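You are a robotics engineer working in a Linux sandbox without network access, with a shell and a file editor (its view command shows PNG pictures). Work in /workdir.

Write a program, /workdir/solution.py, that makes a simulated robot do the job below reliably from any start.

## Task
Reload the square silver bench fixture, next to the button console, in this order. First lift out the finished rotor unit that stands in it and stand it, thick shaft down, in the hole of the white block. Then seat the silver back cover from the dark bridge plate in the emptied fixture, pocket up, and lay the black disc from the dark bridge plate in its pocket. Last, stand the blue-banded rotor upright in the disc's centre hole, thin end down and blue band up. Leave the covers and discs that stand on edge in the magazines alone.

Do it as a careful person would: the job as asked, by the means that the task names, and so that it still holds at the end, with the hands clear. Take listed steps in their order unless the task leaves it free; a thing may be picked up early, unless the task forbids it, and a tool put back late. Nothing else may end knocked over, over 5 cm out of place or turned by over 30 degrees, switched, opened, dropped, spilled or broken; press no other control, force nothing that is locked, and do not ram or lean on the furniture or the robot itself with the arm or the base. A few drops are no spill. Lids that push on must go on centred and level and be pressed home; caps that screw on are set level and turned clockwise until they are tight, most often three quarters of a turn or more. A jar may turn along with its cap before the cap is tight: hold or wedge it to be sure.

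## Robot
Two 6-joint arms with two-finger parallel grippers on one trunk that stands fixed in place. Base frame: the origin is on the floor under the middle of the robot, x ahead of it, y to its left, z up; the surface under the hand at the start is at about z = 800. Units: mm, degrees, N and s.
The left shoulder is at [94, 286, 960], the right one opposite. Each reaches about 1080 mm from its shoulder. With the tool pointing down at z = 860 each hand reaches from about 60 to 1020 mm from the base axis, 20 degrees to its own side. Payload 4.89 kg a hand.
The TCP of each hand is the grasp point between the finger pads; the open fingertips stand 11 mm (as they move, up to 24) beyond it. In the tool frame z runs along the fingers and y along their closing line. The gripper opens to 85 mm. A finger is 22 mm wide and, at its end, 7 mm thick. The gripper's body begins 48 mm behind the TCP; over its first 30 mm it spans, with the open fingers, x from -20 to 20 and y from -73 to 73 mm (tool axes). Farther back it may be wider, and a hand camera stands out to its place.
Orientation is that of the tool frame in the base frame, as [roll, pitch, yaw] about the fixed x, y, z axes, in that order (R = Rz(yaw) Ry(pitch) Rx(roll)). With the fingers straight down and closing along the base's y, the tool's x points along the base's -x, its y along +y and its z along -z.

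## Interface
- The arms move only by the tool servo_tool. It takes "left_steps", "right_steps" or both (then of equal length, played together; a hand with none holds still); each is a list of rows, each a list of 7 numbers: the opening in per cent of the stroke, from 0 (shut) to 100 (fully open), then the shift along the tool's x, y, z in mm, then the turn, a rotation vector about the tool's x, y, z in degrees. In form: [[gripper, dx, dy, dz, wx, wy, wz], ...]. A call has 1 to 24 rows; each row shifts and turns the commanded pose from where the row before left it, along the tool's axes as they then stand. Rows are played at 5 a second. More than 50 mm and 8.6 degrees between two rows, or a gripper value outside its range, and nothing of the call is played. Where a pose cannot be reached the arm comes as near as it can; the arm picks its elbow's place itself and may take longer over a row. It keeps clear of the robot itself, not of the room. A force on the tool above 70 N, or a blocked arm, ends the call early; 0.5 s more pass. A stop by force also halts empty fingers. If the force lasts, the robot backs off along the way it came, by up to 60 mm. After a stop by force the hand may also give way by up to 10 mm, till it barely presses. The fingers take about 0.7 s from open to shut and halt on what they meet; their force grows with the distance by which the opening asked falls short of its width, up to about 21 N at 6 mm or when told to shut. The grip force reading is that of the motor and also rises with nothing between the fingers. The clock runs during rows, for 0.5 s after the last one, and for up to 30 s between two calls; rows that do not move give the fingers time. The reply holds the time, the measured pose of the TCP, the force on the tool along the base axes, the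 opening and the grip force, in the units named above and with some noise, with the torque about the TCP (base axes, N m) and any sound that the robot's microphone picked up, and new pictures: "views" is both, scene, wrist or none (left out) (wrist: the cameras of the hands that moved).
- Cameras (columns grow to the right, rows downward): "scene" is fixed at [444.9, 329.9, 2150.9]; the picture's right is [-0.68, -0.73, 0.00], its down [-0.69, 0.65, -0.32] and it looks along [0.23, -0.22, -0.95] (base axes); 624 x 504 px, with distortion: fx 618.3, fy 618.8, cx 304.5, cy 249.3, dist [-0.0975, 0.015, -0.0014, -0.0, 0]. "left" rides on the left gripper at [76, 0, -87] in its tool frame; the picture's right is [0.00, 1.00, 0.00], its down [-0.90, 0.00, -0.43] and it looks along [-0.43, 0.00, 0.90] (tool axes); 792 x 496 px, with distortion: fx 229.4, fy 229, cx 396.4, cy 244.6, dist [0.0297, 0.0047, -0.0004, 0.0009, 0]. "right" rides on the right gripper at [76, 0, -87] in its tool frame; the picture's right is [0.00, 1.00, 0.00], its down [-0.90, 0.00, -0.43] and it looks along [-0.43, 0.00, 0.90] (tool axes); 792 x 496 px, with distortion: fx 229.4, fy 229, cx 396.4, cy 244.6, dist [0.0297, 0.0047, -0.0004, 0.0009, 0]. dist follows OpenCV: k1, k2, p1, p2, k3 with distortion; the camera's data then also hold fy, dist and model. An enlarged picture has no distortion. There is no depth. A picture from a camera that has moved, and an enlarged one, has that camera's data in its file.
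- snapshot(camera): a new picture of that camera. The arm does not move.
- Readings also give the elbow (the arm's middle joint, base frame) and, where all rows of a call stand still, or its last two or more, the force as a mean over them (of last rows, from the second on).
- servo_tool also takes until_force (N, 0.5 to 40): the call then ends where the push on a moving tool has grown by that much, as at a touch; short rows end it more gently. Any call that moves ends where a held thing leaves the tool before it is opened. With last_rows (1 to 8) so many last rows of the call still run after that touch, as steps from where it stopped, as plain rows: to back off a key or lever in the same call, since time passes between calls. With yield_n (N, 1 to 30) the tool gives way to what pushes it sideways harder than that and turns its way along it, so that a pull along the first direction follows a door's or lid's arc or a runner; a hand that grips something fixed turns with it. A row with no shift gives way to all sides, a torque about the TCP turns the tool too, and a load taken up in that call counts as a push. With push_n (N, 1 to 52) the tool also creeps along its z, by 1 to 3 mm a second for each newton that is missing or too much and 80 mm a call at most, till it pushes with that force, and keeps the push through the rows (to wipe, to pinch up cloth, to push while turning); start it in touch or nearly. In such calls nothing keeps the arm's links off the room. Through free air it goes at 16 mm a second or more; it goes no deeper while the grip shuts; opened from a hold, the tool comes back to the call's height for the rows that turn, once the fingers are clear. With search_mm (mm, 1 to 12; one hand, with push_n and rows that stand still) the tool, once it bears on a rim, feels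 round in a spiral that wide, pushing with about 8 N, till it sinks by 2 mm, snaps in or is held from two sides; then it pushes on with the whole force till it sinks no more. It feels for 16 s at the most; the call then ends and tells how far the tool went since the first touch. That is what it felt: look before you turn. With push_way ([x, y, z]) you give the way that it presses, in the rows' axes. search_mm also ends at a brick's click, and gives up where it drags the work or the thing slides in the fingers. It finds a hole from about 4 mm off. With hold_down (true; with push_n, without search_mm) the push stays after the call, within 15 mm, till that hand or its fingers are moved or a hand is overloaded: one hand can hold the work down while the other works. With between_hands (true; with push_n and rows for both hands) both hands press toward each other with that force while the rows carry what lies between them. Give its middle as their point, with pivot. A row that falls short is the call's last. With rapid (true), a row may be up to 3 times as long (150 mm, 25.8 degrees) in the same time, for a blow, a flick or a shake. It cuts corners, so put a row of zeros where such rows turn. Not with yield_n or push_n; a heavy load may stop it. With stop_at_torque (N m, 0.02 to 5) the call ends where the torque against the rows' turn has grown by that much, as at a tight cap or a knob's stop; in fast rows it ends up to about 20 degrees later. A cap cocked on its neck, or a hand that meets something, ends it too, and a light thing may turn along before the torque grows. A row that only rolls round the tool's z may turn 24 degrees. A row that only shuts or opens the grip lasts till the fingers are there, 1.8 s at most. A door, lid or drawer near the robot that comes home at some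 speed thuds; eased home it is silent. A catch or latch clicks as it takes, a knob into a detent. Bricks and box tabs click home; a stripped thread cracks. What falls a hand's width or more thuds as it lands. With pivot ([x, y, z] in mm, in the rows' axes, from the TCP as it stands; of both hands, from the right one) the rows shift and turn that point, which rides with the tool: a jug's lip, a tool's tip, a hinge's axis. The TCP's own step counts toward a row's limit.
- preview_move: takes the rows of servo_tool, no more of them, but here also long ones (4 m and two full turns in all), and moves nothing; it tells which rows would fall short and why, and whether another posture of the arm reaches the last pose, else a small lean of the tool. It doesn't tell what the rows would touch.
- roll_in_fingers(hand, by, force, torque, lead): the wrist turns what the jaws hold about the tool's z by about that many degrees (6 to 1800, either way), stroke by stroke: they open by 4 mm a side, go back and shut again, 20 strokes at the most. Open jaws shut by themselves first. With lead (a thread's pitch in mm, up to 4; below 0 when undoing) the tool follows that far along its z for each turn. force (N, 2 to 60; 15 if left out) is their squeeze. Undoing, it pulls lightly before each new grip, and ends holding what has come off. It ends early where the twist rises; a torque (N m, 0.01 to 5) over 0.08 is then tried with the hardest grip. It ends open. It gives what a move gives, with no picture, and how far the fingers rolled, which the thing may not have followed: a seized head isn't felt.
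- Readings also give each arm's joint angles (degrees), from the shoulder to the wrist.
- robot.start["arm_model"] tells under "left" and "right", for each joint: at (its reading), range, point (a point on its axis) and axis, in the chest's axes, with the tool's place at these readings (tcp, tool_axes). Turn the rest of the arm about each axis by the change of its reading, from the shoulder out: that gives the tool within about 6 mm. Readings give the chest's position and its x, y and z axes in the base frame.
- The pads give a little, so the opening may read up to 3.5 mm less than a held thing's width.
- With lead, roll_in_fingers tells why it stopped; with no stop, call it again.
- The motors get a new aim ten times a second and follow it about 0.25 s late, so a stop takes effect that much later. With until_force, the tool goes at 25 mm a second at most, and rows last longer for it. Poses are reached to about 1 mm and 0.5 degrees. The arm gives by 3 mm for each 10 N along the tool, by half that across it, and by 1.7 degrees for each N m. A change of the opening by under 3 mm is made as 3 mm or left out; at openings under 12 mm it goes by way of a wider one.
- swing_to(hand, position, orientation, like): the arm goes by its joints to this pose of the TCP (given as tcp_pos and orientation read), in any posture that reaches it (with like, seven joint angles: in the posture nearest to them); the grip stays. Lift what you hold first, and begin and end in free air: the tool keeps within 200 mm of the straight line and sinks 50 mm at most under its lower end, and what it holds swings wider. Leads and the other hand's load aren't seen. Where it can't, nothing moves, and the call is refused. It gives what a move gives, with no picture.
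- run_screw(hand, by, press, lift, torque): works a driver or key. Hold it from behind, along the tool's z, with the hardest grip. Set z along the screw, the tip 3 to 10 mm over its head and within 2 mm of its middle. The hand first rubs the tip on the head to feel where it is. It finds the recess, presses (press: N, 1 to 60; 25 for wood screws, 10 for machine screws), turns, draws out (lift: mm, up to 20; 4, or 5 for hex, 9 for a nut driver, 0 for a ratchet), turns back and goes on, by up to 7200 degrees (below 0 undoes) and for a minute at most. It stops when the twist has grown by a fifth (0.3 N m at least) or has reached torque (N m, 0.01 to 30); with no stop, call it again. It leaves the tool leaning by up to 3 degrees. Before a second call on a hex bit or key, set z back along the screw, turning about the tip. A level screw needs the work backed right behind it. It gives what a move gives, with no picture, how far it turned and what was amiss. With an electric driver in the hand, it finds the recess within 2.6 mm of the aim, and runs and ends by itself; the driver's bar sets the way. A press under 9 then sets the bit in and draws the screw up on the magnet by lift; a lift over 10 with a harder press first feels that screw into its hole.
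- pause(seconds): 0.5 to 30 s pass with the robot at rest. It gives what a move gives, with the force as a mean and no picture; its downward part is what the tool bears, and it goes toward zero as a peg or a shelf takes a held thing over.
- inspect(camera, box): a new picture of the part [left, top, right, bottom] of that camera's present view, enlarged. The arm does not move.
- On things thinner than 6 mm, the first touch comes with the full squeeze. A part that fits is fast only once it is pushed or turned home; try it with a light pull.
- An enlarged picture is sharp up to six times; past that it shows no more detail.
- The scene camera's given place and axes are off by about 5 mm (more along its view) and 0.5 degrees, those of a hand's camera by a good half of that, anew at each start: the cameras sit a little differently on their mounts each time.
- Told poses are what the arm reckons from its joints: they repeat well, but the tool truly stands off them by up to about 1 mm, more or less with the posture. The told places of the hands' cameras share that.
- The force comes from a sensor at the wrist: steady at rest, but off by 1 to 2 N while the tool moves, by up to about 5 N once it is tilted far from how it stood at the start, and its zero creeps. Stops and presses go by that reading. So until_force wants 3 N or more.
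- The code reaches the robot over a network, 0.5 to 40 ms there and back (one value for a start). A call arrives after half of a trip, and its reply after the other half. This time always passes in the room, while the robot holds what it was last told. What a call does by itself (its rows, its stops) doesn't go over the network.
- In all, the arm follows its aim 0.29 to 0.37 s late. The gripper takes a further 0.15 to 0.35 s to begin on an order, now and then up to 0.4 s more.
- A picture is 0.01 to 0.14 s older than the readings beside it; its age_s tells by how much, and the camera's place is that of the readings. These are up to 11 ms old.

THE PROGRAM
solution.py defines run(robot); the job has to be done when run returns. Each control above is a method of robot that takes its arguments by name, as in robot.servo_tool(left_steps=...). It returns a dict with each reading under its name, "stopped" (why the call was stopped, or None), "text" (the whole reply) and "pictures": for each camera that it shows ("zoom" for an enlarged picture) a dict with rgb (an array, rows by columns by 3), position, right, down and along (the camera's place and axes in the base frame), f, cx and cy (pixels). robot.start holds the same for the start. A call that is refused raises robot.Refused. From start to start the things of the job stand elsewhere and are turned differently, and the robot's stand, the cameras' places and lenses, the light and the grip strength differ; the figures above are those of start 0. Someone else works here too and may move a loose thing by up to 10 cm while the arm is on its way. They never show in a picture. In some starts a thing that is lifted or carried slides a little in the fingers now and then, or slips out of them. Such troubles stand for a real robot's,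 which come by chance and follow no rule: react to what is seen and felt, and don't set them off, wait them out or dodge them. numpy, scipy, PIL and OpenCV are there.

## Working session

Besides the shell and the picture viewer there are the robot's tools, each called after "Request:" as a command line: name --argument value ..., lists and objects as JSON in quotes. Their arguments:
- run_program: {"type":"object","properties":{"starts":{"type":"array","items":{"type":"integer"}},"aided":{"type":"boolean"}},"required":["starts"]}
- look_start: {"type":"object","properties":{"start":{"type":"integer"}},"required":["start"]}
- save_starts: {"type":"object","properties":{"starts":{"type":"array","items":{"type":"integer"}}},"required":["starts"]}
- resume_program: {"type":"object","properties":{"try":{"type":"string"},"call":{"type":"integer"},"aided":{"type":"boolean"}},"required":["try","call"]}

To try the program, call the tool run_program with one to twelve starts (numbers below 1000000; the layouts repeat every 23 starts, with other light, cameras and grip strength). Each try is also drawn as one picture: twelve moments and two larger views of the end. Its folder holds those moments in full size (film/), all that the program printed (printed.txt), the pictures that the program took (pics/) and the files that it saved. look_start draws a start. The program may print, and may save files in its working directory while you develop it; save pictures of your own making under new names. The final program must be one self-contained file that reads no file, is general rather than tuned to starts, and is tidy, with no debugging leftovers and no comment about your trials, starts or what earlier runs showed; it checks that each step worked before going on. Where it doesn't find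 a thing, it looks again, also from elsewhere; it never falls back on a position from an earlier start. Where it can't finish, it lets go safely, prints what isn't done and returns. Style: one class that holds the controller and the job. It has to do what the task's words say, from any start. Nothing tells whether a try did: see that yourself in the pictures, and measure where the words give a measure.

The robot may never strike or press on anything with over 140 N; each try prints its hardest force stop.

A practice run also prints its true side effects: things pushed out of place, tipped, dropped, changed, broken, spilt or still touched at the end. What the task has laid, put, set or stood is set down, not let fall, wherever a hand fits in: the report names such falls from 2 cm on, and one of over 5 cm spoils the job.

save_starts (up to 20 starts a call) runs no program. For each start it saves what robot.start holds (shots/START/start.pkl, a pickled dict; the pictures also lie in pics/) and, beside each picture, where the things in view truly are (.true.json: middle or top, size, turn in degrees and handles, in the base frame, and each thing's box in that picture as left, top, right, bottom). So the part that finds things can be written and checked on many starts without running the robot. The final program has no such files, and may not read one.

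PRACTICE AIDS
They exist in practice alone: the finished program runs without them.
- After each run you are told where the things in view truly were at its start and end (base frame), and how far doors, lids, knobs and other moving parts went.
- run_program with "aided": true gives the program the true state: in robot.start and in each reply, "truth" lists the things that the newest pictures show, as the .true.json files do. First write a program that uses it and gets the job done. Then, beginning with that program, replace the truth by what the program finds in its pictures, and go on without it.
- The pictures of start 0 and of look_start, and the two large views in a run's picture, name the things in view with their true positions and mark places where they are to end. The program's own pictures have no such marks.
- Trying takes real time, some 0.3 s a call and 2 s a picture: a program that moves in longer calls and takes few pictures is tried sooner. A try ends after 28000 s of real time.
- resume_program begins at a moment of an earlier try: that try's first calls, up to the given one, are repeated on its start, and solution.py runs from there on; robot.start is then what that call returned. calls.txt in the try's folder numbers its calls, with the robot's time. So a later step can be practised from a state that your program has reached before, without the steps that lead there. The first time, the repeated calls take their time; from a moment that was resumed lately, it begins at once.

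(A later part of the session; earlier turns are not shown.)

```bash
cd /workdir; sed -n 800,1190p src.py; cat dev/hooks.py
```

```text
    def middle(name, pose):
        return apply(pose, (0, 0, SIZE[name][1] / 2))

    def find(self, name):
        """Places a thing roughly, and tells whether it was the scene camera that saw it."""
        if name in self.at:
            for hand in SIDE:
                self.park(hand)
            score, pose = self.measure('scene', name, self.at[name])
            if score >= LEAST_MATCH[name]:
                if norm((self.middle(name, pose) - self.middle(name, self.at[name]))[:2]) > 10:
                    self.at[name] = pose
                return True
        for camera in self.sightings(name):
            return camera == 'scene'
        raise LookupError(f'the {name} is nowhere to be seen')

    def survey(self, name):
        """Measures a thing from close by, searching for it if need be. Returns the hand that saw it."""
        def guesses():
            yield
            if name in STEPS and norm(self.middle(name, self.at[name]) - self.seat(name)[:3, 3]) < 200:
                self.at[name] = self.seat(name)
                yield
            yield from self.sightings(name)

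        for attempt, _ in enumerate(guesses()):
            hand = self.view(name, self.at[name], attempt)
            if hand and self.look(hand, name):
                for other, pose in list(self.at.items()):
                    near = norm(self.middle(other, pose) - self.middle(name, self.at[name])) < 170
                    if near and other not in (name, 'fixture') and name in STEPS and not self.in_base(other):
                        self.look(hand, other)
                return hand
        raise LookupError(f'the {name} is nowhere to be seen')

    def sightings(self, name):
        """Searches with the scene camera, then with the hands, and yields the camera for each likely place."""
        (x0, x1), (y0, y1) = WORK_AREA

        def areas(columns, rows):
            half = (x1 - x0) / columns / 2, (y1 - y0) / rows / 2
            return [(apply(self.station(), (x0 + half[0] * (2 * i + 1), y0 + half[1] * (2 * j + 1), 3)), half)
                    for i in range(columns) for j in range(rows)]

        def likely(camera, places):
            guesses = [guess for place in places for guess in self.search(camera, name, *place)]
            tried, found = [], []
            for _, pose in sorted(guesses, key=lambda guess: -guess[0]):
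                middle = self.middle(name, pose)
                sure = any(score > LEAST_MATCH[name] + .15 for score, _ in found)
                if not sure and len(tried) < 5 and sum(norm(middle - other) < 30 for other in tried) < 2:
                    tried.append(middle)
                    found.append(self.measure(camera, name, pose))
            for score, pose in sorted(found, key=lambda result: -result[0])[:2]:
                if score >= LEAST_MATCH[name] * (.75 if camera == 'scene' else 1):
                    self.at[name] = pose
                    yield camera

        last = self.middle(name, self.at[name]) if name in self.at else self.station()[:3, 3]
        for columns in (2, 3):
            for hand in SIDE:
                self.park(hand)
            yield from likely('scene', areas(columns, columns))
        places = sorted(areas(3, 4), key=lambda place: norm(place[0] - last))
        for place in [] if self.held else [(np.r_[last[:2], BENCH + 3], (110, 110))] + places:
            hand = self.view('disc', frame(place[0]), nearest=250)
            if hand:
                yield from likely(hand, [place])

    def view(self, name, pose, attempt=0, nearest=110):
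        """Gives a hand's camera a free view of a thing, another at each attempt. Returns the hand, or None."""
        middle, obstacles = self.middle(name, pose), self.obstacles()
        best_tilt = (45 if name in SHAFTS and slant(pose) < 45 else 20) + (0, -10, 10)[attempt % 3]
        best_aside = (0, 30, -30)[attempt % 3]
        options = []
        for hand, tilt, aside, extra in itertools.product(SIDE, range(-20, 60, 10), range(-90, 91, 30), (0, 40, 90)):
            reach = middle - self.shoulder[hand]
            goal = backed(tool(middle, direction(reach) + aside, tilt), nearest + extra)
            waiting = norm(self.tcp(hand)[:3, 3] - self.parked(hand)[:3, 3]) < 20
            cost = abs(tilt - best_tilt) + abs(aside - best_aside) / 3 + extra / 3 + norm(reach) / 15 + 10 * waiting
            options.append((cost, hand, goal))
        covers = [(SOLIDS[other], at) for other, at in self.at.items() if other not in [name] + UNDER.get(name, [])]
        best = 1e3, None, None
        for cost, hand, goal in sorted(options, key=lambda option: option[0]):
            if cost < best[0] and self.room(hand, goal, obstacles, 85, least_bend=20) > 35:
                cost += 150 * (1 - self.share_in_view(goal @ self.mount[hand], name, pose, covers))
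                best = min(best, (cost, hand, goal), key=lambda option: option[0])
        _, hand, goal = best
        if hand:
            self.opening[hand] = 85
            self.travel(hand, goal)
        return hand

    def search(self, camera, name, centre, half):
        """Scored guesses at where the thing rests in an area, however it is turned."""
        yaws = {'disc': [0], 'rotor': [0], 'fixture': range(-21, 22, 7)}.get(name, range(0, 90, 8))
        poses = [frame(centre, yaw) for yaw in yaws]
        if name in SHAFTS and 'fixture' in self.at:
            tilt, height = LYING[name]
            poses += [frame(centre + height * UP, yaw, tilt) @ frame((0, 0, -80)) for yaw in range(0, 360, 8)]
        spans = [(-half[0], half[0]), (-half[1], half[1])]
        corners = itertools.product(*[(low - 50, high + 50) for low, high in spans], (0, 100))
        picture = self.picture(camera, centre + np.array(list(corners)))
        if not picture:
            return []
        guesses = self.scan(picture, 'capped' if name == 'unit' else name, poses, grid(4, *spans, (0, 0)), 2.4, [])
        if name not in STEPS or 'fixture' not in self.at:
            return guesses[:10]
        others = [self.middle(other, at) for other, at in self.at.items() if other not in [name, 'fixture'] + UNDER[name]]
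        obstacles, covers, kept = self.obstacles([name]), self.covers(camera, name), []
        for score, pose in guesses[:40]:
            middle = self.middle(name, pose)
            toward = (picture['pose'][:3, 3] - middle) / (picture['pose'][2, 3] - middle[2])
            raised = (shifted(pose, rise * toward) for rise in range(0, 75, 5))
            pose = next((at for at in raised if self.distance(self.spheres(name, at), obstacles) > -8), pose)
            if (all(norm(middle - other) > 30 for other in others)
                    and self.share_in_view(picture['pose'], name, pose, covers) > .4):
                kept.append((score, pose))
        return kept

    def look(self, hand, name, exact=False):
        """Measures a resting thing near where it is thought to be, and tells whether it is there."""
        if name == 'disc' and norm(self.at[name][:3, 3] - self.at['cover'][:3, 3]) < 45 and self.nested(hand):
            return True
        score, pose = self.measure(hand, name, self.at[name], exact)
        if score >= LEAST_MATCH[name]:
            self.at[name] = pose
        return score >= LEAST_MATCH[name]

    def measure(self, camera, name, guess, exact=False):
        """The score and pose of the best fit near the guess."""
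        middle, covers = self.middle(name, guess), self.covers(camera, name)
        picture = self.picture(camera, self.bounds(name, guess, 8 if exact else 30))
        if not picture:
            return 0., guess
        if exact:
            return self.match(picture, name, [guess], 1, [(-5, 5), (-5, 5), (-1, 1)], (3, 3, 1, .1, .1, 2), middle, covers)
        model = 'capped' if name == 'unit' and camera == 'scene' else name
        lying = name in SHAFTS and slant(guess) > 45
        yaws = range(-8, 9, 4) if lying else [0] if model in ('disc', 'rotor', 'unit') else range(-45, 45, 5)
        poses = [turned(guess, middle, yaw * UP) for yaw in yaws]
        if lying and name == 'rotor':
            poses += [pose @ frame((0, 0, 134), pitch=180) for pose in poses]
        if camera == 'scene':
            return self.match(picture, model, poses, 2, [(-28, 28), (-28, 28), (0, 0)],
                              (5, 5, .2, .1, .1, 5), middle, covers)
        if name in STEPS:
            return self.match_freely(picture, name, poses, middle, covers)
        low = BENCH - guess[2, 3]
        return self.match(picture, name, poses, 3, [(-30, 30), (-30, 30), (low - 3, low + 9)],
                          (5, 5, 3, .1, .1, 5), middle, covers)

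    def nested(self, hand):
        """Tells whether the disc lies down in the cover's pocket, where only its hub stands out."""
        if not self.look(hand, 'cover'):
            return False
        seat, covers = self.seat('disc'), self.covers(hand, 'disc')
        score, pose = self.match(self.picture(hand, self.bounds('disc', seat, 15)), 'hub', [seat], .7,
                                 [(-3, 3), (-3, 3), (0, 0)], (2, 2, .1, .1, .1, .1), seat[:3, 3], covers)
        if score < LEAST_MATCH['hub'] or norm(pose[:3, 3] - seat[:3, 3]) > 3.2:
            return False
        self.at['disc'] = pose
        return True

    def match_freely(self, picture, name, poses, middle, covers):
        """Fits a thing that may rest on something or askew, and levels it if it is all but level."""
        spans = [(-30, 30), (-30, 30), (-max(6, middle[2] - BENCH - SIZE[name][1] / 2), 27)]
        spread = 5, 5, 5, 6, 6, 6
        score, pose = self.match(picture, name, poses, 3, spans, spread, middle, covers)
        if score < LEAST_MATCH[name] + .1:
            tilts = [tilt * frame(yaw=yaw + tilt)[:3, 0] for tilt in (12, 24) for yaw in range(0, 360, 60)]
            askew = [turned(pose, middle, tilt) for pose in poses[::2] for tilt in tilts]
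            score, pose = max((score, pose), self.match(picture, name, askew, 4, spans, spread, middle, covers),
                              key=lambda result: result[0])
        axis = pose[:3, 2]
        level = UP if slant(pose) < 45 else axis * [1, 1, 0] / norm(axis[:2])
        turn = np.degrees(np.cross(axis, level))
        if norm(turn) < 2 and score >= LEAST_MATCH[name]:
            middle = self.middle(name, pose)
            return self.fit(picture, name, turned(pose, middle, turn), (3, 3, 3, .1, .1, 3), middle, covers, 1)
        return score, pose

    def check_hold(self):
        """Measures how the thing now sits in the fingers, and tells whether it could."""
        hand, name, _ = self.held
        tcp, guess = self.tcp(hand), self.held_pose()
        picture = self.picture(hand, self.bounds(name, guess, 12))
        pivot = apply(tcp, (0, 0, 8))
        poses = [turned(guess, pivot, angle * tcp[:3, 1]) for angle in range(-27, 28, 3)]
        score, pose = self.match(picture, name, poses, 1.2, [(-18, 18), (0, 0), (-18, 18)], (4, 1.5, 4, 1.5, 6, 1.5),
                                 pivot, self.covers(hand, name), tcp[:3, :3])
        if score >= LEAST_MATCH[name]:
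            self.held = hand, name, self.aligned(name, inv(tcp) @ pose)
        return score >= LEAST_MATCH[name]

    def calibrate(self, hand):
        """Corrects the place of a hand's camera by where it sees the finger pads."""
        for opening in (85, 70, 55):
            self.fingers(hand, opening)
            tcp, edges = self.tcp(hand), pads(self.gap(hand))
            picture = self.picture(hand, apply(tcp, np.vstack([edges[:, :3] + shift for shift in (-10, 10)])))
            score, pose = self.match(picture, edges, [tcp], 1, [(-10, 10), (-10, 10), (-14, 14)],
                                     (4, 4, 4, .25, .25, .25), picture['pose'][:3, 3], [], tcp[:3, :3])
            if score > LEAST_MATCH['pads']:
                self.mount[hand] = inv(pose) @ tcp @ self.mount[hand]
                return
        raise LookupError(f'the {hand} camera does not show the fingers')

    @staticmethod
    def bounds(name, pose, margin):
        radius, height = SIZE[name]
        return apply(pose, np.vstack([ring(radius + margin, z)[:, :3] for z in (-margin, height + margin)]))

    def covers(self, camera, name):
        """The solids, with their poses, that may hide a thing from a camera."""
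        covers = [(SOLIDS[other], pose) for other, pose in self.at.items() if other != name]
        if self.held and self.held[1] != name:
            covers.append((SOLIDS[self.held[1]], self.held_pose()))
        if camera in SIDE:
            covers.append((hand_solids(self.gap(camera)), self.tcp(camera)))
        return covers

    # Pictures

    def picture(self, camera, points):
        """The edges in an enlarged picture of these points; None if they are out of view."""
        lens = self.lens[camera]
        pose = self.tcp(camera) @ self.mount[camera] if camera in SIDE else self.mount[camera]
        local = apply(inv(pose), points)
        rays = local[:, :2] / np.maximum(local[:, 2:], 10)
        rays *= 1 + lens.get('dist', [0])[0] * np.minimum((rays ** 2).sum(1, keepdims=True), 1)
        size = np.array(lens['rgb'].shape[1::-1])
        spots = np.clip(rays * lens['f'] + [lens['cx'], lens['cy']], 0, size)
        if np.ptp(spots, axis=0).min() < 4:
            return None
        half = np.maximum(np.ptp(spots, axis=0), size / 6) / 2
        centre = np.clip((spots.min(0) + spots.max(0)) / 2, half, size - half)
        box = tuple(int(round(value)) for value in (*(centre - half), *(centre + half)))
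        if (camera, box) not in self.pictures:
            zoom = self.robot.inspect(camera=camera, box=list(box))['pictures']['zoom']
            lens = np.array([[zoom['f'], 0, zoom['cx']], [0, zoom['f'], zoom['cy']], [0, 0, 1]])
            self.pictures[camera, box] = dict(self.edges(zoom['rgb']), pose=pose, f=zoom['f'], rgb=zoom['rgb'],
                                              projection=lens @ inv(pose)[:3], trees={})
        return self.pictures[camera, box]

    @staticmethod
    def edges(rgb):
        """Edge points to a fraction of a pixel, and the way toward their brighter side."""
        grey = cv2.GaussianBlur(np.log(rgb.astype(np.float32) @ np.float32([.55, .3, .15]) + 70), (0, 0), 1.2)
        gx, gy = cv2.Sobel(grey, -1, 1, 0), cv2.Sobel(grey, -1, 0, 1)
        strength = np.hypot(gx, gy)
        gain = 100 / max(np.percentile(strength, 30), .015)
        scaled = [np.clip(g * gain, -23000, 23000).astype(np.int16) for g in (gx, gy)]
        on = cv2.Canny(*scaled, 300, 600, L2gradient=True) > 0
        pixels = np.argwhere(on)[:, ::-1]
        ways = np.c_[gx[on], gy[on]] / strength[on][:, None]
        a, b, c = (map_coordinates(strength, (pixels + k * ways).T[::-1], order=1) for k in (-1, 0, 1))
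        peak = np.clip((c - a) / np.maximum(4 * b - 2 * a - 2 * c, 1e-6), -.7, .7)
        return dict(pixels=pixels, spots=pixels + peak[:, None] * ways, ways=ways)

    @staticmethod
    def project(picture, points):
        image = points @ picture['projection'][:, :3].T + picture['projection'][:, 3]
        return image[:, :2] / image[:, 2:]

    @staticmethod
    def in_view(camera_pose, model, pose, covers):
        """The model's edge samples that the camera sees, and their places."""
        eye = camera_pose[:3, 3]
        if isinstance(model, str):
            samples, covers = [EDGES[model]], [(SOLIDS[model], pose)] + covers
            x, y, _ = apply(inv(pose), eye)
            for (radius, foot, top), side in itertools.product(BARRELS.get(model, []), (-1, 1)):
                if np.hypot(x, y) > 1.2 * radius:
                    angle = np.arctan2(y, x) + side * np.arccos(radius / np.hypot(x, y))
                    flank = radius * np.cos(angle), radius * np.sin(angle)
                    samples.append(line((*flank, foot), (*flank, top), 0, 2))
            model = np.vstack(samples)
        points = apply(pose, model[:, :3])
        far = norm(eye - points, axis=1, keepdims=True)
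        steps = np.minimum(.8 * 1.22 ** np.arange(28), far) / far
        sight = points[:, None] + (eye - points)[:, None] * steps[..., None]
        seen = (points - eye) @ camera_pose[:3, 2] > 20
        for parts, place in covers:
            x, y, z = np.moveaxis(apply(inv(place), sight), -1, 0)
            r = np.hypot(x, y)
            for mx, my, hx, hy, radius, bore, foot, top in parts if r.min() < 130 else []:
                seen &= ~((abs(x - mx) < hx - .15) & (abs(y - my) < hy - .15) & (r < radius - .15) & (r > bore + .15)
                          & (z > foot + .1) & (z < top - .1)).any(1)
        return model[seen], points[seen]

    def share_in_view(self, camera_pose, model, pose, covers):
        shown, whole = (len(self.in_view(camera_pose, model, pose, some)[0]) for some in (covers, []))
        return shown / max(whole, 1)

    def outline(self, picture, model, pose, covers):
        """The model's edges as the picture should show them: points, pixels, normals, and which have a bright side."""
        samples, points = self.in_view(picture['pose'], model, pose, covers)
        pixels = self.project(picture, points)
        along = self.project(picture, points + .1 * samples[:, 3:6] @ pose[:3, :3].T) - pixels
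        normals = np.c_[along[:, 1], -along[:, 0]] / (norm(along, axis=1, keepdims=True) + 1e-9)
        return points, pixels, normals, samples[:, 6] > 0

    def scan(self, picture, model, poses, shifts, tolerance, covers):
        """Tries every pose at every shift, and returns the best of each with their scores, best first."""
        height, width, _ = picture['rgb'].shape
        far = norm(poses[0][:3, 3] - picture['pose'][:3, 3])
        blur = max(1., tolerance * picture['f'] / far)
        # How near each pixel is to an edge: by direction with its sign, by direction alone, and to blue.
        maps = np.zeros((37, height, width), np.float32)
        angles = np.arctan2(picture['ways'][:, 1], picture['ways'][:, 0])
        for sector in range(24):
            blank = np.ones((height, width), np.uint8)
            blank[tuple(picture['pixels'][np.cos(angles - sector * np.pi / 12) > .96].T[::-1])] = 0
            maps[sector] = np.exp(-.5 * np.minimum(cv2.distanceTransform(blank, cv2.DIST_L2, 3) / blur, 6) ** 2)
        maps[24:36] = np.maximum(maps[:12], maps[12:24])
        for nearness in maps[:36]:
            nearness -= .6 * cv2.blur(nearness, (int(12 * blur),) * 2)
        red, _, blue = np.moveaxis(picture['rgb'].astype(np.float32), -1, 0)
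        maps[36] = cv2.dilate(np.float32(blue - red > .28 * (blue + red + 20)), np.ones((int(3 * blur),) * 2))
        projection = picture['projection'] + np.outer([.5, .5, 0], picture['projection'][2])
        tiles = np.unique(np.round((shifts - shifts.mean(0)) / (.35 * far)), axis=0, return_inverse=True)[1].ravel()
        guesses = []
        for tile, pose in itertools.product(range(tiles.max() + 1), poses):
            part = shifts[tiles == tile]
            points, _, normals, signed = self.outline(picture, model, shifted(pose, part.mean(0)), covers)
            if len(points) < 30:
                continue
            sectors = np.round(np.arctan2(normals[:, 1], normals[:, 0]) * 12 / np.pi).astype(int)
            some = np.linspace(0, len(points) - 1, 120).astype(int)
            points, layers = points[some] - part.mean(0), np.where(signed, sectors % 24, 24 + sectors % 12)[some]
            if isinstance(model, str) and model == 'rotor' and far > 300:
                points, layers = np.vstack([points, [apply(pose, BLUE_BAND)] * 20]), np.r_[layers, [36] * 20]
            x, y, z = (np.float32(projection[:, :3] @ points.T + projection[:, 3:])[:, None]
                       + np.float32(projection[:, :3] @ part.T)[..., None])
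            rows, columns = np.int32((y / z).clip(0, height - 1)), np.int32((x / z).clip(0, width - 1))
            scores = maps.take((np.int32(layers) * height + rows) * width + columns).mean(1)
            for _ in range(2):
                best = scores.argmax()
                guesses.append((scores[best], shifted(pose, part[best])))
                scores[abs(part - part[best]).max(1) < 3 * tolerance] = -1
        return sorted(guesses, key=lambda guess: -guess[0])

    def fit(self, picture, model, pose, spread, pivot, covers, tolerance, axes=np.eye(3)):
        """Draws a pose onto the nearest edges, by about the spread (mm and degrees along the axes) at most.

        Returns a score and the pose. The score is the share of the outline that then has an edge, in the direction
        where that is least, and is less if most of the thing is hidden.
        """
        stiffness = 1 / np.r_[spread[:3], np.radians(spread[3:])] ** 2
        limit = np.array(picture['rgb'].shape[1::-1]) - 3
        total = np.zeros(6)
        for tolerance in np.r_[np.geomspace(tolerance, .5, 5), .5, .5, .5]:
            points, pixels, normals, signed = self.outline(picture, model, pose, covers)
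            shown = ((pixels > 2) & (pixels < limit)).all(1)
            points, pixels, normals, signed = points[shown], pixels[shown], normals[shown], signed[shown]
            if len(points) < 30 or len(picture['spots']) < 30:
                return 0., pose
            scale = ((points - picture['pose'][:3, 3]) @ picture['pose'][:3, 2]).mean() / picture['f']
            width = max(tolerance / scale, 1.2)
            weight = 3 * 2 ** (round(2 * np.log2(width)) / 2)
            if weight not in picture['trees']:
                picture['trees'][weight] = cKDTree(np.c_[picture['spots'], weight * picture['ways']])
            apart, index = picture['trees'][weight].query(
                [np.c_[pixels, weight * normals], np.c_[pixels, weight * np.where(signed[:, None], normals, -normals)]])
            hit = np.exp(-.5 * (apart.min(0) / width) ** 2)
            miss = ((picture['spots'][np.choose(apart.argmin(0), index)] - pixels) * normals).sum(1) * scale
            slope = np.stack([((self.project(picture, points + .1 * axis) - pixels) * normals).sum(1)
                              for axis in np.eye(3)], 1) * scale / .1
            slope = np.c_[slope @ axes, np.cross(points - pivot, slope) @ axes]
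            trust = hit / (width * scale) ** 2
            change = np.linalg.solve(slope.T @ (slope * trust[:, None]) + np.diag(stiffness),
                                     slope.T @ (trust * miss) - stiffness * total)
            total += change
            pose = shifted(turned(pose, pivot, np.degrees(axes @ change[3:])), axes @ change[:3])
        shares = np.linalg.solve(normals.T @ normals + 1e-3 * np.eye(2), normals.T @ (normals * hit[:, None]))
        shown = len(points) / len(self.in_view(picture['pose'], model, pose, [])[0])
        return np.linalg.eigvals(shares).real.min() * min(1, shown / .45), pose

    def match(self, picture, model, poses, step, spans, spread, pivot, covers, axes=np.eye(3)):
        """Scans the poses over the spans and fits the likeliest; returns the best score and pose."""
        guesses = self.scan(picture, model, poses, grid(step, *spans) @ axes.T, .7 * step, covers)
        fits = [self.fit(picture, model, pose, spread, pivot, covers, max(step, 1.2), axes) for _, pose in guesses[:5]]
        return max(fits, key=lambda result: result[0], default=(0., poses[0]))


def run(robot):
    FixtureReloader(robot).run()


# ---------------- development hooks (not part of the final program)
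import pickle as _pk, time as _tm, traceback as _tb, builtins as _bi
np.set_printoptions(precision=1, suppress=True, linewidth=200)
_NAMES={'unit':'pressed rotor unit','capped':'pressed rotor unit','cover':'back cover','disc':'inertia disc','hub':'inertia disc','rotor':'blue banded rotor','fixture':'bench fixture nest','block':'unit stand well'}
_ARM='80049568000000000000007d94288c046c656674947d948c05706f696e74945d945d942847404e00000000000047407a4000000000004700000000000000006561738c057269676874947d9468035d945d942847404e00000000000047c07a400000000000470000000000000000656173752e'
_log=open('log.txt','w')
def _p(*a):
    _log.write(' '.join(map(str,a))+'\n'); _log.flush()
def print(*a):
    _p('PRINT',*a); _bi.print(*a)
class _Spy:
    def __init__(s,r): s.r=r; s.start=r.start; s.Refused=r.Refused; s.truth={}; s.note(r.start); s.fill()
    def fill(s):
        s.start=dict(s.start)
        if len(s.start.get('pictures',{}))<3:
            s.start['pictures']={c:s.note(s.r.snapshot(camera=c))['pictures'][c] for c in ('scene','left','right')}
        if 'arm_model' not in s.start: s.start['arm_model']=_pk.loads(bytes.fromhex(_ARM))
    def note(s,x):
        for t in x.get('truth',[]): s.truth[t['name']]=t
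        return x
    def __getattr__(s,k): return lambda **a: s.note(getattr(s.r,k)(**a))
class Dev(FixtureReloader):
    n=0; ctx=''
    def err(s,model,pose):
        t=s.robot.truth.get(_NAMES.get(model)) if isinstance(model,str) else None
        if not t: return ''
        z={'unit':80,'capped':80,'rotor':80,'cover':12,'disc':4.3,'hub':4.3,'block':6,'fixture':20}[model]
        return 'err %s tilt %.1f/%s'%(apply(pose,(0,0,z))-np.array(t.get('centre') or t['top']),slant(pose),t.get('tilt'))
    def match(s,picture,model,poses,step,spans,spread,pivot,covers,axes=np.eye(3)):
        t=_tm.process_time(); sc,pose=super().match(picture,model,poses,step,spans,spread,pivot,covers,axes); s.n+=1
        nm=model if isinstance(model,str) else 'pads'
        _p('  [%03d] t%.0f %s %s %.2f at %s %s (%.1fs)'%(s.n,s.reading['t'],s.ctx,nm,sc,pose[:3,3],s.err(model,pose),_tm.process_time()-t))
        im=(255*(picture['rgb'][...,::-1]/255.)**.75).astype(np.uint8)
        for q in s.outline(picture,model,pose,covers)[1]:
            if np.abs(q).max()<5000: cv2.circle(im,tuple(np.round(q*8).astype(int)),10,(0,255,0),-1,cv2.LINE_AA,3)
        cv2.putText(im,'%d %s %s %.2f'%(s.n,s.ctx,nm,sc),(5,25),0,.8,(0,255,255),2); cv2.imwrite('m%03d.jpg'%s.n,im)
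        ok,png=cv2.imencode('.png',picture['rgb'])
        _pk.dump(dict(png=png,pic={k:picture[k] for k in('pose','f','projection')},args=(model,poses,step,spans,spread,pivot,covers,axes),ctx=s.ctx,result=(sc,pose),truth=dict(s.robot.truth)),open('m%03d.pkl'%s.n,'wb'))
        return sc,pose
    def measure(s,camera,name,guess,exact=False):
        s.ctx=camera[0]+(':exact' if exact else ':wide'); return super().measure(camera,name,guess,exact)
    def drag(s,name):
        _p('DRAG',name); return super().drag(name)
    def centre_disc(s):
        _p('CENTRE disc'); return super().centre_disc()
    def check_hold(s):
        s.ctx=s.held[0][0]+':held'; old=s.held[2]; r=super().check_hold(); new=s.held[2]; nm=s.held[1]
        d=s.middle(nm,new)-s.middle(nm,old); a=np.degrees(np.arccos(min(1,old[:3,2]@new[:3,2])))
        if norm(d)>2 or a>1.5: _p('     slid',d,'%.1f deg'%a)
        return r
    def search(s,camera,name,centre,half):
        t=_tm.process_time(); g=super().search(camera,name,centre,half)
        _p('  search',camera,name,centre[:2],['%.2f %s'%(a,s.middle(name,b)[:2].round()) for a,b in g[:1]],'%.1fs'%(_tm.process_time()-t)); return g
    def pick(s,name,hand,grip):
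        _p('PICK',name,hand,tool_angles(s.at[name]@grip),'grip at',grip[:3,3]); return super().pick(name,hand,grip)
    def release(s):
        h,n,_=s.held; _p('RELEASE',n,'off seat',s.held_pose()[:3,3]-s.seat(n)[:3,3],'slant %.1f'%slant(s.held_pose()),'tool',tool_angles(s.tcp(h)),'F',s.reading[h+'_wrist_force']); return super().release()
    def seated(s,name):
        r=super().seated(name)
        if s.in_base(name): _p('  seated?',name,r,s.at[name][:3,3]-s.seat(name)[:3,3],'%.1f'%slant(s.at[name]))
        return r
    def servo(s,hand,rows,**o):
        try: return super().servo(hand,rows,**o)
        finally:
            st=s.reading['stopped']
            if st: _p('  stop t%.0f'%s.reading['t'],'touch' if 'as was asked' in st else st[:110],s.reading[hand+'_tcp_pos'],s.reading[hand+'_wrist_force'],s.gap(hand))
    def move(s,name):
        _p('MOVE',name,'t%.0f'%s.reading['t']); return super().move(name)
def run(robot):
    t0=_tm.time()
    try: Dev(_Spy(robot)).run(); _p('REAL %.0f s'%(_tm.time()-t0))
    except Exception:
        _p(_tb.format_exc()); raise
```

Request:
resume_program --try "012_start2" --call 233 --aided true

```text
start 2: the program ran to its end; ended at 615 s after 231 calls; force stops 0; side effects: none; picture: runs/015_start2/film.png
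truly, at the start (base frame, mm): pressed rotor unit middle [550.0, 175.0, 884.0], turned -90.0 degrees; unit stand well top [978.0, -204.0, 812.0], turned -158.0 degrees; back cover middle [944.0, 176.0, 818.0], turned -112.0 degrees; bench fixture nest top [550.0, 175.0, 820.0], turned -90.0 degrees; inertia disc middle [858.0, 345.0, 810.0], turned -119.0 degrees; back cover pocket top [944.0, 176.0, 819.0], turned -124.0 degrees; blue banded rotor middle [950.0, -20.0, 826.0], turned -90.0 degrees; inertia disc bore top [858.0, 345.0, 791.0], turned -131.0 degrees; back cover of the pressed unit middle [550.0, 175.0, 947.0], turned to 0.0 degrees (shut 0.0, open 360.0); red emergency stop middle [565.0, -205.0, 858.0], slid to 0.0 (shut 0.0, open 8.0); press power switch middle [526.0, -150.0, 844.0], turned to 90.0 degrees (shut 0.0, open 90.0); counter reset button middle [522.0, -100.0, 839.0], slid to -0.0 (shut 0.0, open 4.0); press button middle [522.0, -50.0, 839.0], slid to -0.0 (shut 0.0, open 4.0); back button middle [522.0, 0.0, 839.0], slid to -0.0 (shut 0.0, open 4.0); index button middle [522.0, 50.0, 839.0], slid to -0.0 (shut 0.0, open 4.0); green rack middle [545.0, -390.0, 811.0], turned -90.0 degrees
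truly, at the end (base frame, mm): pressed rotor unit middle [978.0, -204.0, 892.0], turned -93.0 degrees; unit stand well top [978.0, -204.0, 812.0], turned -158.0 degrees; back cover middle [550.0, 174.0, 832.0], turned -90.0 degrees; bench fixture nest top [550.0, 175.0, 820.0], turned -90.0 degrees; inertia disc middle [549.0, 175.0, 837.0], turned -119.0 degrees; back cover pocket top [550.0, 174.0, 833.0], turned -102.0 degrees; blue banded rotor middle [708.0, 355.0, 820.0], turned -90.0 degrees; inertia disc bore top [549.0, 175.0, 818.0], turned -131.0 degrees; green rack middle [545.0, -390.0, 811.0], turned -90.0 degrees; red reject tray middle [560.0, -610.0, 815.0], turned -90.0 degrees; grey rag middle [340.0, -661.0, 801.0], its own corners [[238.0, -586.0, 801.0], [239.0, -590.0, 803.0], [440.0, -590.0, 802.0], [439.0, -589.0, 801.0]], 52% lying open; index button middle [522.0, 50.0, 839.0], slid to -0.0 (shut 0.0, open 4.0); red emergency stop middle [565.0, -205.0, 858.0], slid to 0.0 (shut 0.0, open 8.0); back button middle [522.0, 0.0, 839.0], slid to -0.0 (shut 0.0, open 4.0); press power switch middle [526.0, -150.0, 844.0], turned to 90.0 degrees (shut 0.0, open 90.0); arbor press ram middle [610.0, -850.0, 1123.0], slid to 0.0 (shut 0.0, open 39.0)
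truly, parts that move: back cover of the pressed unit turns from 0 (shut) to 360 (open) degrees: 0 at the start, -0.5 to 0 on the way, -0.5 at the end; red emergency stop slides from 0 (shut) to 8 (open) mm: 0 at the start, 0 to 0 on the way, 0 at the end; press power switch turns from 0 (shut) to 90 (open) degrees: 90 at the start, 90 to 90 on the way, 90 at the end; counter reset button slides from 0 (shut) to 4 (open) mm: -0 at the start, -0 to -0 on the way, -0 at the end; press button slides from 0 (shut) to 4 (open) mm: -0 at the start, -0 to -0 on the way, -0 at the end; back button slides from 0 (shut) to 4 (open) mm: -0 at the start, -0 to -0 on the way, -0 at the end; index button slides from 0 (shut) to 4 (open) mm: -0 at the start, -0 to -0 on the way, -0 at the end; arbor press ram slides from 0 (shut) to 39 (open) mm: 0 at the start, 0 to 0 on the way, 0 at the end
```

```bash
cd /workdir; grep -E "EXP|Error" runs/015*/log.txt
```

```text
EXP --- 55 74 9
EXP lifted True t316 angle 74.7 cross z 71.5 back 14.1 gap 39.7 grip 22.4 F [-1.1, -2.2, -7.7] M [0.32, -0.14, -0.2]
EXP higher True t318 angle 74.6 cross z 71.4 back 14.2 gap 39.7 grip 22.6 F [-1.3, -2.2, -7.7] M [0.29, -0.13, -0.2]
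EXP erect True t325 angle 75.5 cross z 71.2 back 14.3 gap 39.7 grip 22.2 F [2.2, 1.0, -9.2] M [-0.05, -0.07, -0.14]
EXP back True t332 angle 77.0 cross z 71.0 back 15.0 gap 39.7 grip 23.4 F [-0.5, -0.7, -7.2] M [0.11, -0.06, -0.04]
EXP --- 55 74 0
EXP lifted True t361 angle 55.3 cross z 71.1 back 5.7 gap 39.2 grip 22.8 F [-1.6, -1.9, -8.1] M [0.28, -0.09, -0.17]
EXP higher True t363 angle 55.0 cross z 71.0 back 5.8 gap 39.2 grip 22.9 F [-1.4, -2.2, -8.3] M [0.3, -0.05, -0.21]
EXP erect True t368 angle 54.9 cross z 70.9 back 6.1 gap 39.2 grip 22.5 F [1.5, 1.8, -8.6] M [-0.17, 0.02, -0.2]
EXP back True t375 angle 55.1 cross z 70.8 back 6.1 gap 39.2 grip 22.7 F [-1.0, -2.4, -7.2] M [0.32, -0.1, -0.22]
EXP --- 55 86 9
EXP lifted True t400 angle 55.7 cross z 86.4 back 8.0 gap 39.2 grip 22.6 F [-0.9, -2.2, -7.8] M [0.3, -0.17, -0.2]
EXP higher True t402 angle 55.5 cross z 86.4 back 8.0 gap 39.2 grip 22.8 F [-0.3, -2.1, -7.8] M [0.3, -0.09, -0.19]
EXP erect True t409 angle 54.6 cross z 87.0 back 7.4 gap 39.2 grip 22.5 F [2.1, 1.4, -8.4] M [-0.13, 0.06, -0.15]
EXP back True t416 angle 55.0 cross z 86.4 back 8.1 gap 39.2 grip 23.0 F [-1.0, -2.2, -7.0] M [0.31, -0.26, -0.19]
EXP --- 55 86 2
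EXP lifted True t447 angle 55.4 cross z 84.7 back 5.7 gap 39.2 grip 22.9 F [-0.7, -2.3, -7.5] M [0.32, -0.16, -0.21]
EXP higher True t449 angle 55.6 cross z 84.6 back 6.0 gap 39.2 grip 22.4 F [-0.7, -2.2, -7.8] M [0.32, -0.14, -0.2]
EXP erect True t454 angle 54.8 cross z 84.8 back 5.9 gap 39.2 grip 22.5 F [1.9, 1.4, -9.0] M [-0.13, -0.01, -0.16]
EXP back True t462 angle 55.2 cross z 84.6 back 6.1 gap 39.2 grip 22.0 F [-1.4, -2.3, -7.6] M [0.33, -0.23, -0.2]
EXP --- 65 74 9
EXP lifted True t489 angle 65.9 cross z 74.2 back 8.3 gap 39.2 grip 23.3 F [-0.3, -1.7, -7.4] M [0.24, -0.05, -0.13]
EXP higher True t491 angle 65.1 cross z 74.1 back 8.4 gap 39.2 grip 23.0 F [-0.4, -1.8, -7.8] M [0.27, -0.03, -0.12]
EXP erect True t497 angle 65.8 cross z 74.2 back 8.1 gap 39.2 grip 22.3 F [1.8, 1.8, -8.7] M [-0.11, -0.02, -0.23]
EXP back True t504 angle 65.1 cross z 74.0 back 8.7 gap 39.2 grip 23.0 F [-0.5, -2.0, -7.1] M [0.28, -0.12, -0.1]
EXP --- 65 80 2
EXP lifted True t534 angle 65.6 cross z 78.9 back 5.7 gap 39.2 grip 23.3 F [-0.6, -2.3, -7.3] M [0.34, -0.12, -0.15]
EXP higher True t536 angle 65.4 cross z 78.9 back 5.9 gap 39.2 grip 23.2 F [-0.7, -1.8, -7.2] M [0.26, -0.14, -0.11]
EXP erect True t543 angle 65.5 cross z 79.0 back 5.6 gap 39.2 grip 22.9 F [2.4, 1.5, -8.9] M [-0.09, -0.02, -0.19]
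EXP back True t550 angle 65.2 cross z 78.8 back 6.1 gap 39.2 grip 22.4 F [-0.2, -2.1, -7.0] M [0.31, -0.09, -0.12]
EXP --- 55 80 -6
EXP trouble the fingers met something
EXP --- 55 74 9
EXP lifted True t593 angle 55.4 cross z 73.7 back 8.2 gap 39.7 grip 22.9 F [-1.9, -3.5, -7.4] M [0.47, -0.22, -0.29]
EXP higher True t594 angle 55.4 cross z 73.6 back 8.4 gap 39.7 grip 22.2 F [-1.6, -2.5, -7.4] M [0.34, -0.19, -0.21]
EXP erect True t601 angle 56.9 cross z 73.3 back 8.8 gap 39.7 grip 23.5 F [1.7, 1.3, -8.6] M [-0.13, 0.05, -0.12]
EXP back True t607 angle 74.9 cross z 70.0 back 14.3 gap 39.7 grip 22.8 F [-0.9, -1.7, -7.3] M [0.26, -0.12, -0.16]
```

```bash
cd /workdir; cat dev/rp.py dev/ed.py dev/mont.py; grep -h " unit " runs/012_start0/log.txt | head -30; ls runs
```

```text
import sys,pickle,glob,time; sys.path[:0]=['/workdir','/workdir/dev']
from src import *
np.set_printoptions(precision=1,suppress=True,linewidth=170)
J=FixtureReloader.__new__(FixtureReloader)
def load(f):
    d=pickle.load(open(f,'rb')); rgb=cv2.imdecode(d['png'],1)
    d['picture']=dict(J.edges(rgb),rgb=rgb,trees={},**d['pic']); return d
def draw(picture,items,f,txt=''):
    im=(255*(picture['rgb'][...,::-1]/255.)**.75).astype(np.uint8)
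    for (model,pose,covers),c in zip(items,[(0,255,0),(0,0,255),(255,255,0)]):
        for q in J.outline(picture,model,pose,covers)[1]:
            if np.abs(q).max()<5000: cv2.circle(im,tuple(np.round(q*8).astype(int)),10,c,-1,cv2.LINE_AA,3)
    cv2.putText(im,txt,(5,25),0,.8,(0,255,255),2); cv2.imwrite(f,im)
s=open('/workdir/src.py').read()
def rep(a,b,n=1):
    global s
    assert s.count(a)==n,(a,s.count(a))
    s=s.replace(a,b)
def sub(start,end,new):
    global s
    assert s.count(start)==1,start
    a=s.index(start); b=s.index(end,a); s=s[:a]+new+s[b:]
def save(): open('/workdir/src.py','w').write(s)
import sys,cv2,numpy as np
def mont(out,files,cols=2,W=792,H=500):
    ims=[]
    for f in files:
        im=cv2.imread(f) if isinstance(f,str) else f
        s=min(W/im.shape[1],H/im.shape[0]); im=cv2.resize(im,None,fx=s,fy=s,interpolation=cv2.INTER_AREA if s<1 else cv2.INTER_CUBIC)
        if im.ndim==2: im=cv2.cvtColor(im,cv2.COLOR_GRAY2BGR)
        c=np.zeros((H,W,3),np.uint8); c[:im.shape[0],:im.shape[1]]=im[:H,:W]; ims.append(c)
    while len(ims)%cols: ims.append(ims[0]*0)
    cv2.imwrite(out,np.vstack([np.hstack(ims[i:i+cols]) for i in range(0,len(ims),cols)]))
if __name__=='__main__':
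    cols,W,H=map(int,sys.argv[1].split(','))
    mont('/workdir/pics/m.png',sys.argv[2:],cols,W,H)
  search scene unit [ 590. -220.] ['0.23 [ 522. -100.]'] 0.4s
  search scene unit [590. 260.] ['0.47 [554. 128.]'] 0.4s
  search scene unit [ 970. -220.] ['0.19 [906. -56.]'] 0.4s
  search scene unit [970. 260.] ['0.28 [950. 228.]'] 0.3s
  [010] t39 r:wide unit 0.43 at [551.  125.9 799. ] err [ 5.3  4.8 -5.2] tilt 4.2/0 (0.2s)
MOVE unit t39
PICK unit left [-53.4  65.8  -9.9] grip at [ 6.9  4.3 86.8]
  [011] t49 l:exact unit 0.29 at [546.1 129.6 800.5] err [ 0.3  8.5 -3.7] tilt 4.1/0 (0.2s)
  [016] t60 l:wide unit 0.48 at [555.5 125.2 800.6] err [12.3  0.1 -3.7] tilt 4.8/0 (0.2s)
MOVE unit t71
PICK unit left [-13.6  60.3  -2.5] grip at [ 1.7  8.  86.8]
  [018] t82 l:exact unit 0.44 at [549.7 124.3 802.4] err [ 6.4 -1.1 -1.9] tilt 4.8/0 (0.2s)
  [019] t93 l:held unit 0.54 at [549.9 124.5 803.6] err [-0.4 -0.4 -0.4] tilt 0.8/1 (0.4s)
  [020] t107 l:held unit 0.48 at [ 889.6 -185.1  909.2] err [0.3 0.6 0.2] tilt 0.3/0 (0.3s)
  [022] t112 l:held unit 0.48 at [ 889.7 -185.   880.6] err [ 0.5 -0.2 -0.4] tilt 0.2/0 (0.4s)
  [024] t121 l:held unit 0.52 at [ 888.6 -186.1  812.2] err [-1.   0.8  0.2] tilt 0.7/0 (0.4s)
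RELEASE unit off seat [-0.8 -0.8  0.3] slant 0.7 tool [-35.5  60.3   0. ] F [0.0, -1.6, -4.6]
  seated? unit True [-0.6 -0.4 -0.2] 0.0
  [025] t138 r:wide unit 0.40 at [ 890.7 -187.1  809.5] err [ 3.2 -0.1 -2.5] tilt 1.3/0 (0.2s)
  [026] t138 r:wide unit 0.30 at [ 900.2 -191.7  818.5] err [-3.2 -1.7  5.1] tilt 10.7/0 (0.3s)
  seated? unit True [ 3.  -0.7 -1.2] 0.1
  seated? unit True [-0.3  1.1 -1.1] 0.0
  [118] t632 r:wide unit 0.40 at [ 891.7 -186.4  810.1] err [ 3.   0.1 -1.9] tilt 0.4/0 (0.2s)
  [119] t632 r:wide unit 0.31 at [ 900.5 -190.9  819.4] err [-3.8 -1.7  5.8] tilt 11.3/0 (0.3s)
  seated? unit True [ 2.8 -0.7 -1.4] 0.0
PRINT Done: the unit stands in the block; cover, disc and rotor are in the fixture.
003_start0
004_start0
005_start0
006_start0
007_start0
007_start1
007_start2
007_start4
007_start5
007_start7
008_start0
008_start1
009_start10
009_start11
009_start12
009_start13
009_start14
009_start15
009_start16
009_start17
009_start18
009_start19
009_start8
009_start9
010_start5
011_start0
011_start5
011_start7
012_start0
012_start1
012_start2
012_start4
013_start0
014_start0
015_start2
```

```bash
cd /workdir/runs/012_start0; python3 ../../dev/mont.py 3,640,520 m010.jpg m011.jpg m016.jpg m019.jpg m022.jpg m025.jpg
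```

```text
(no output)
```

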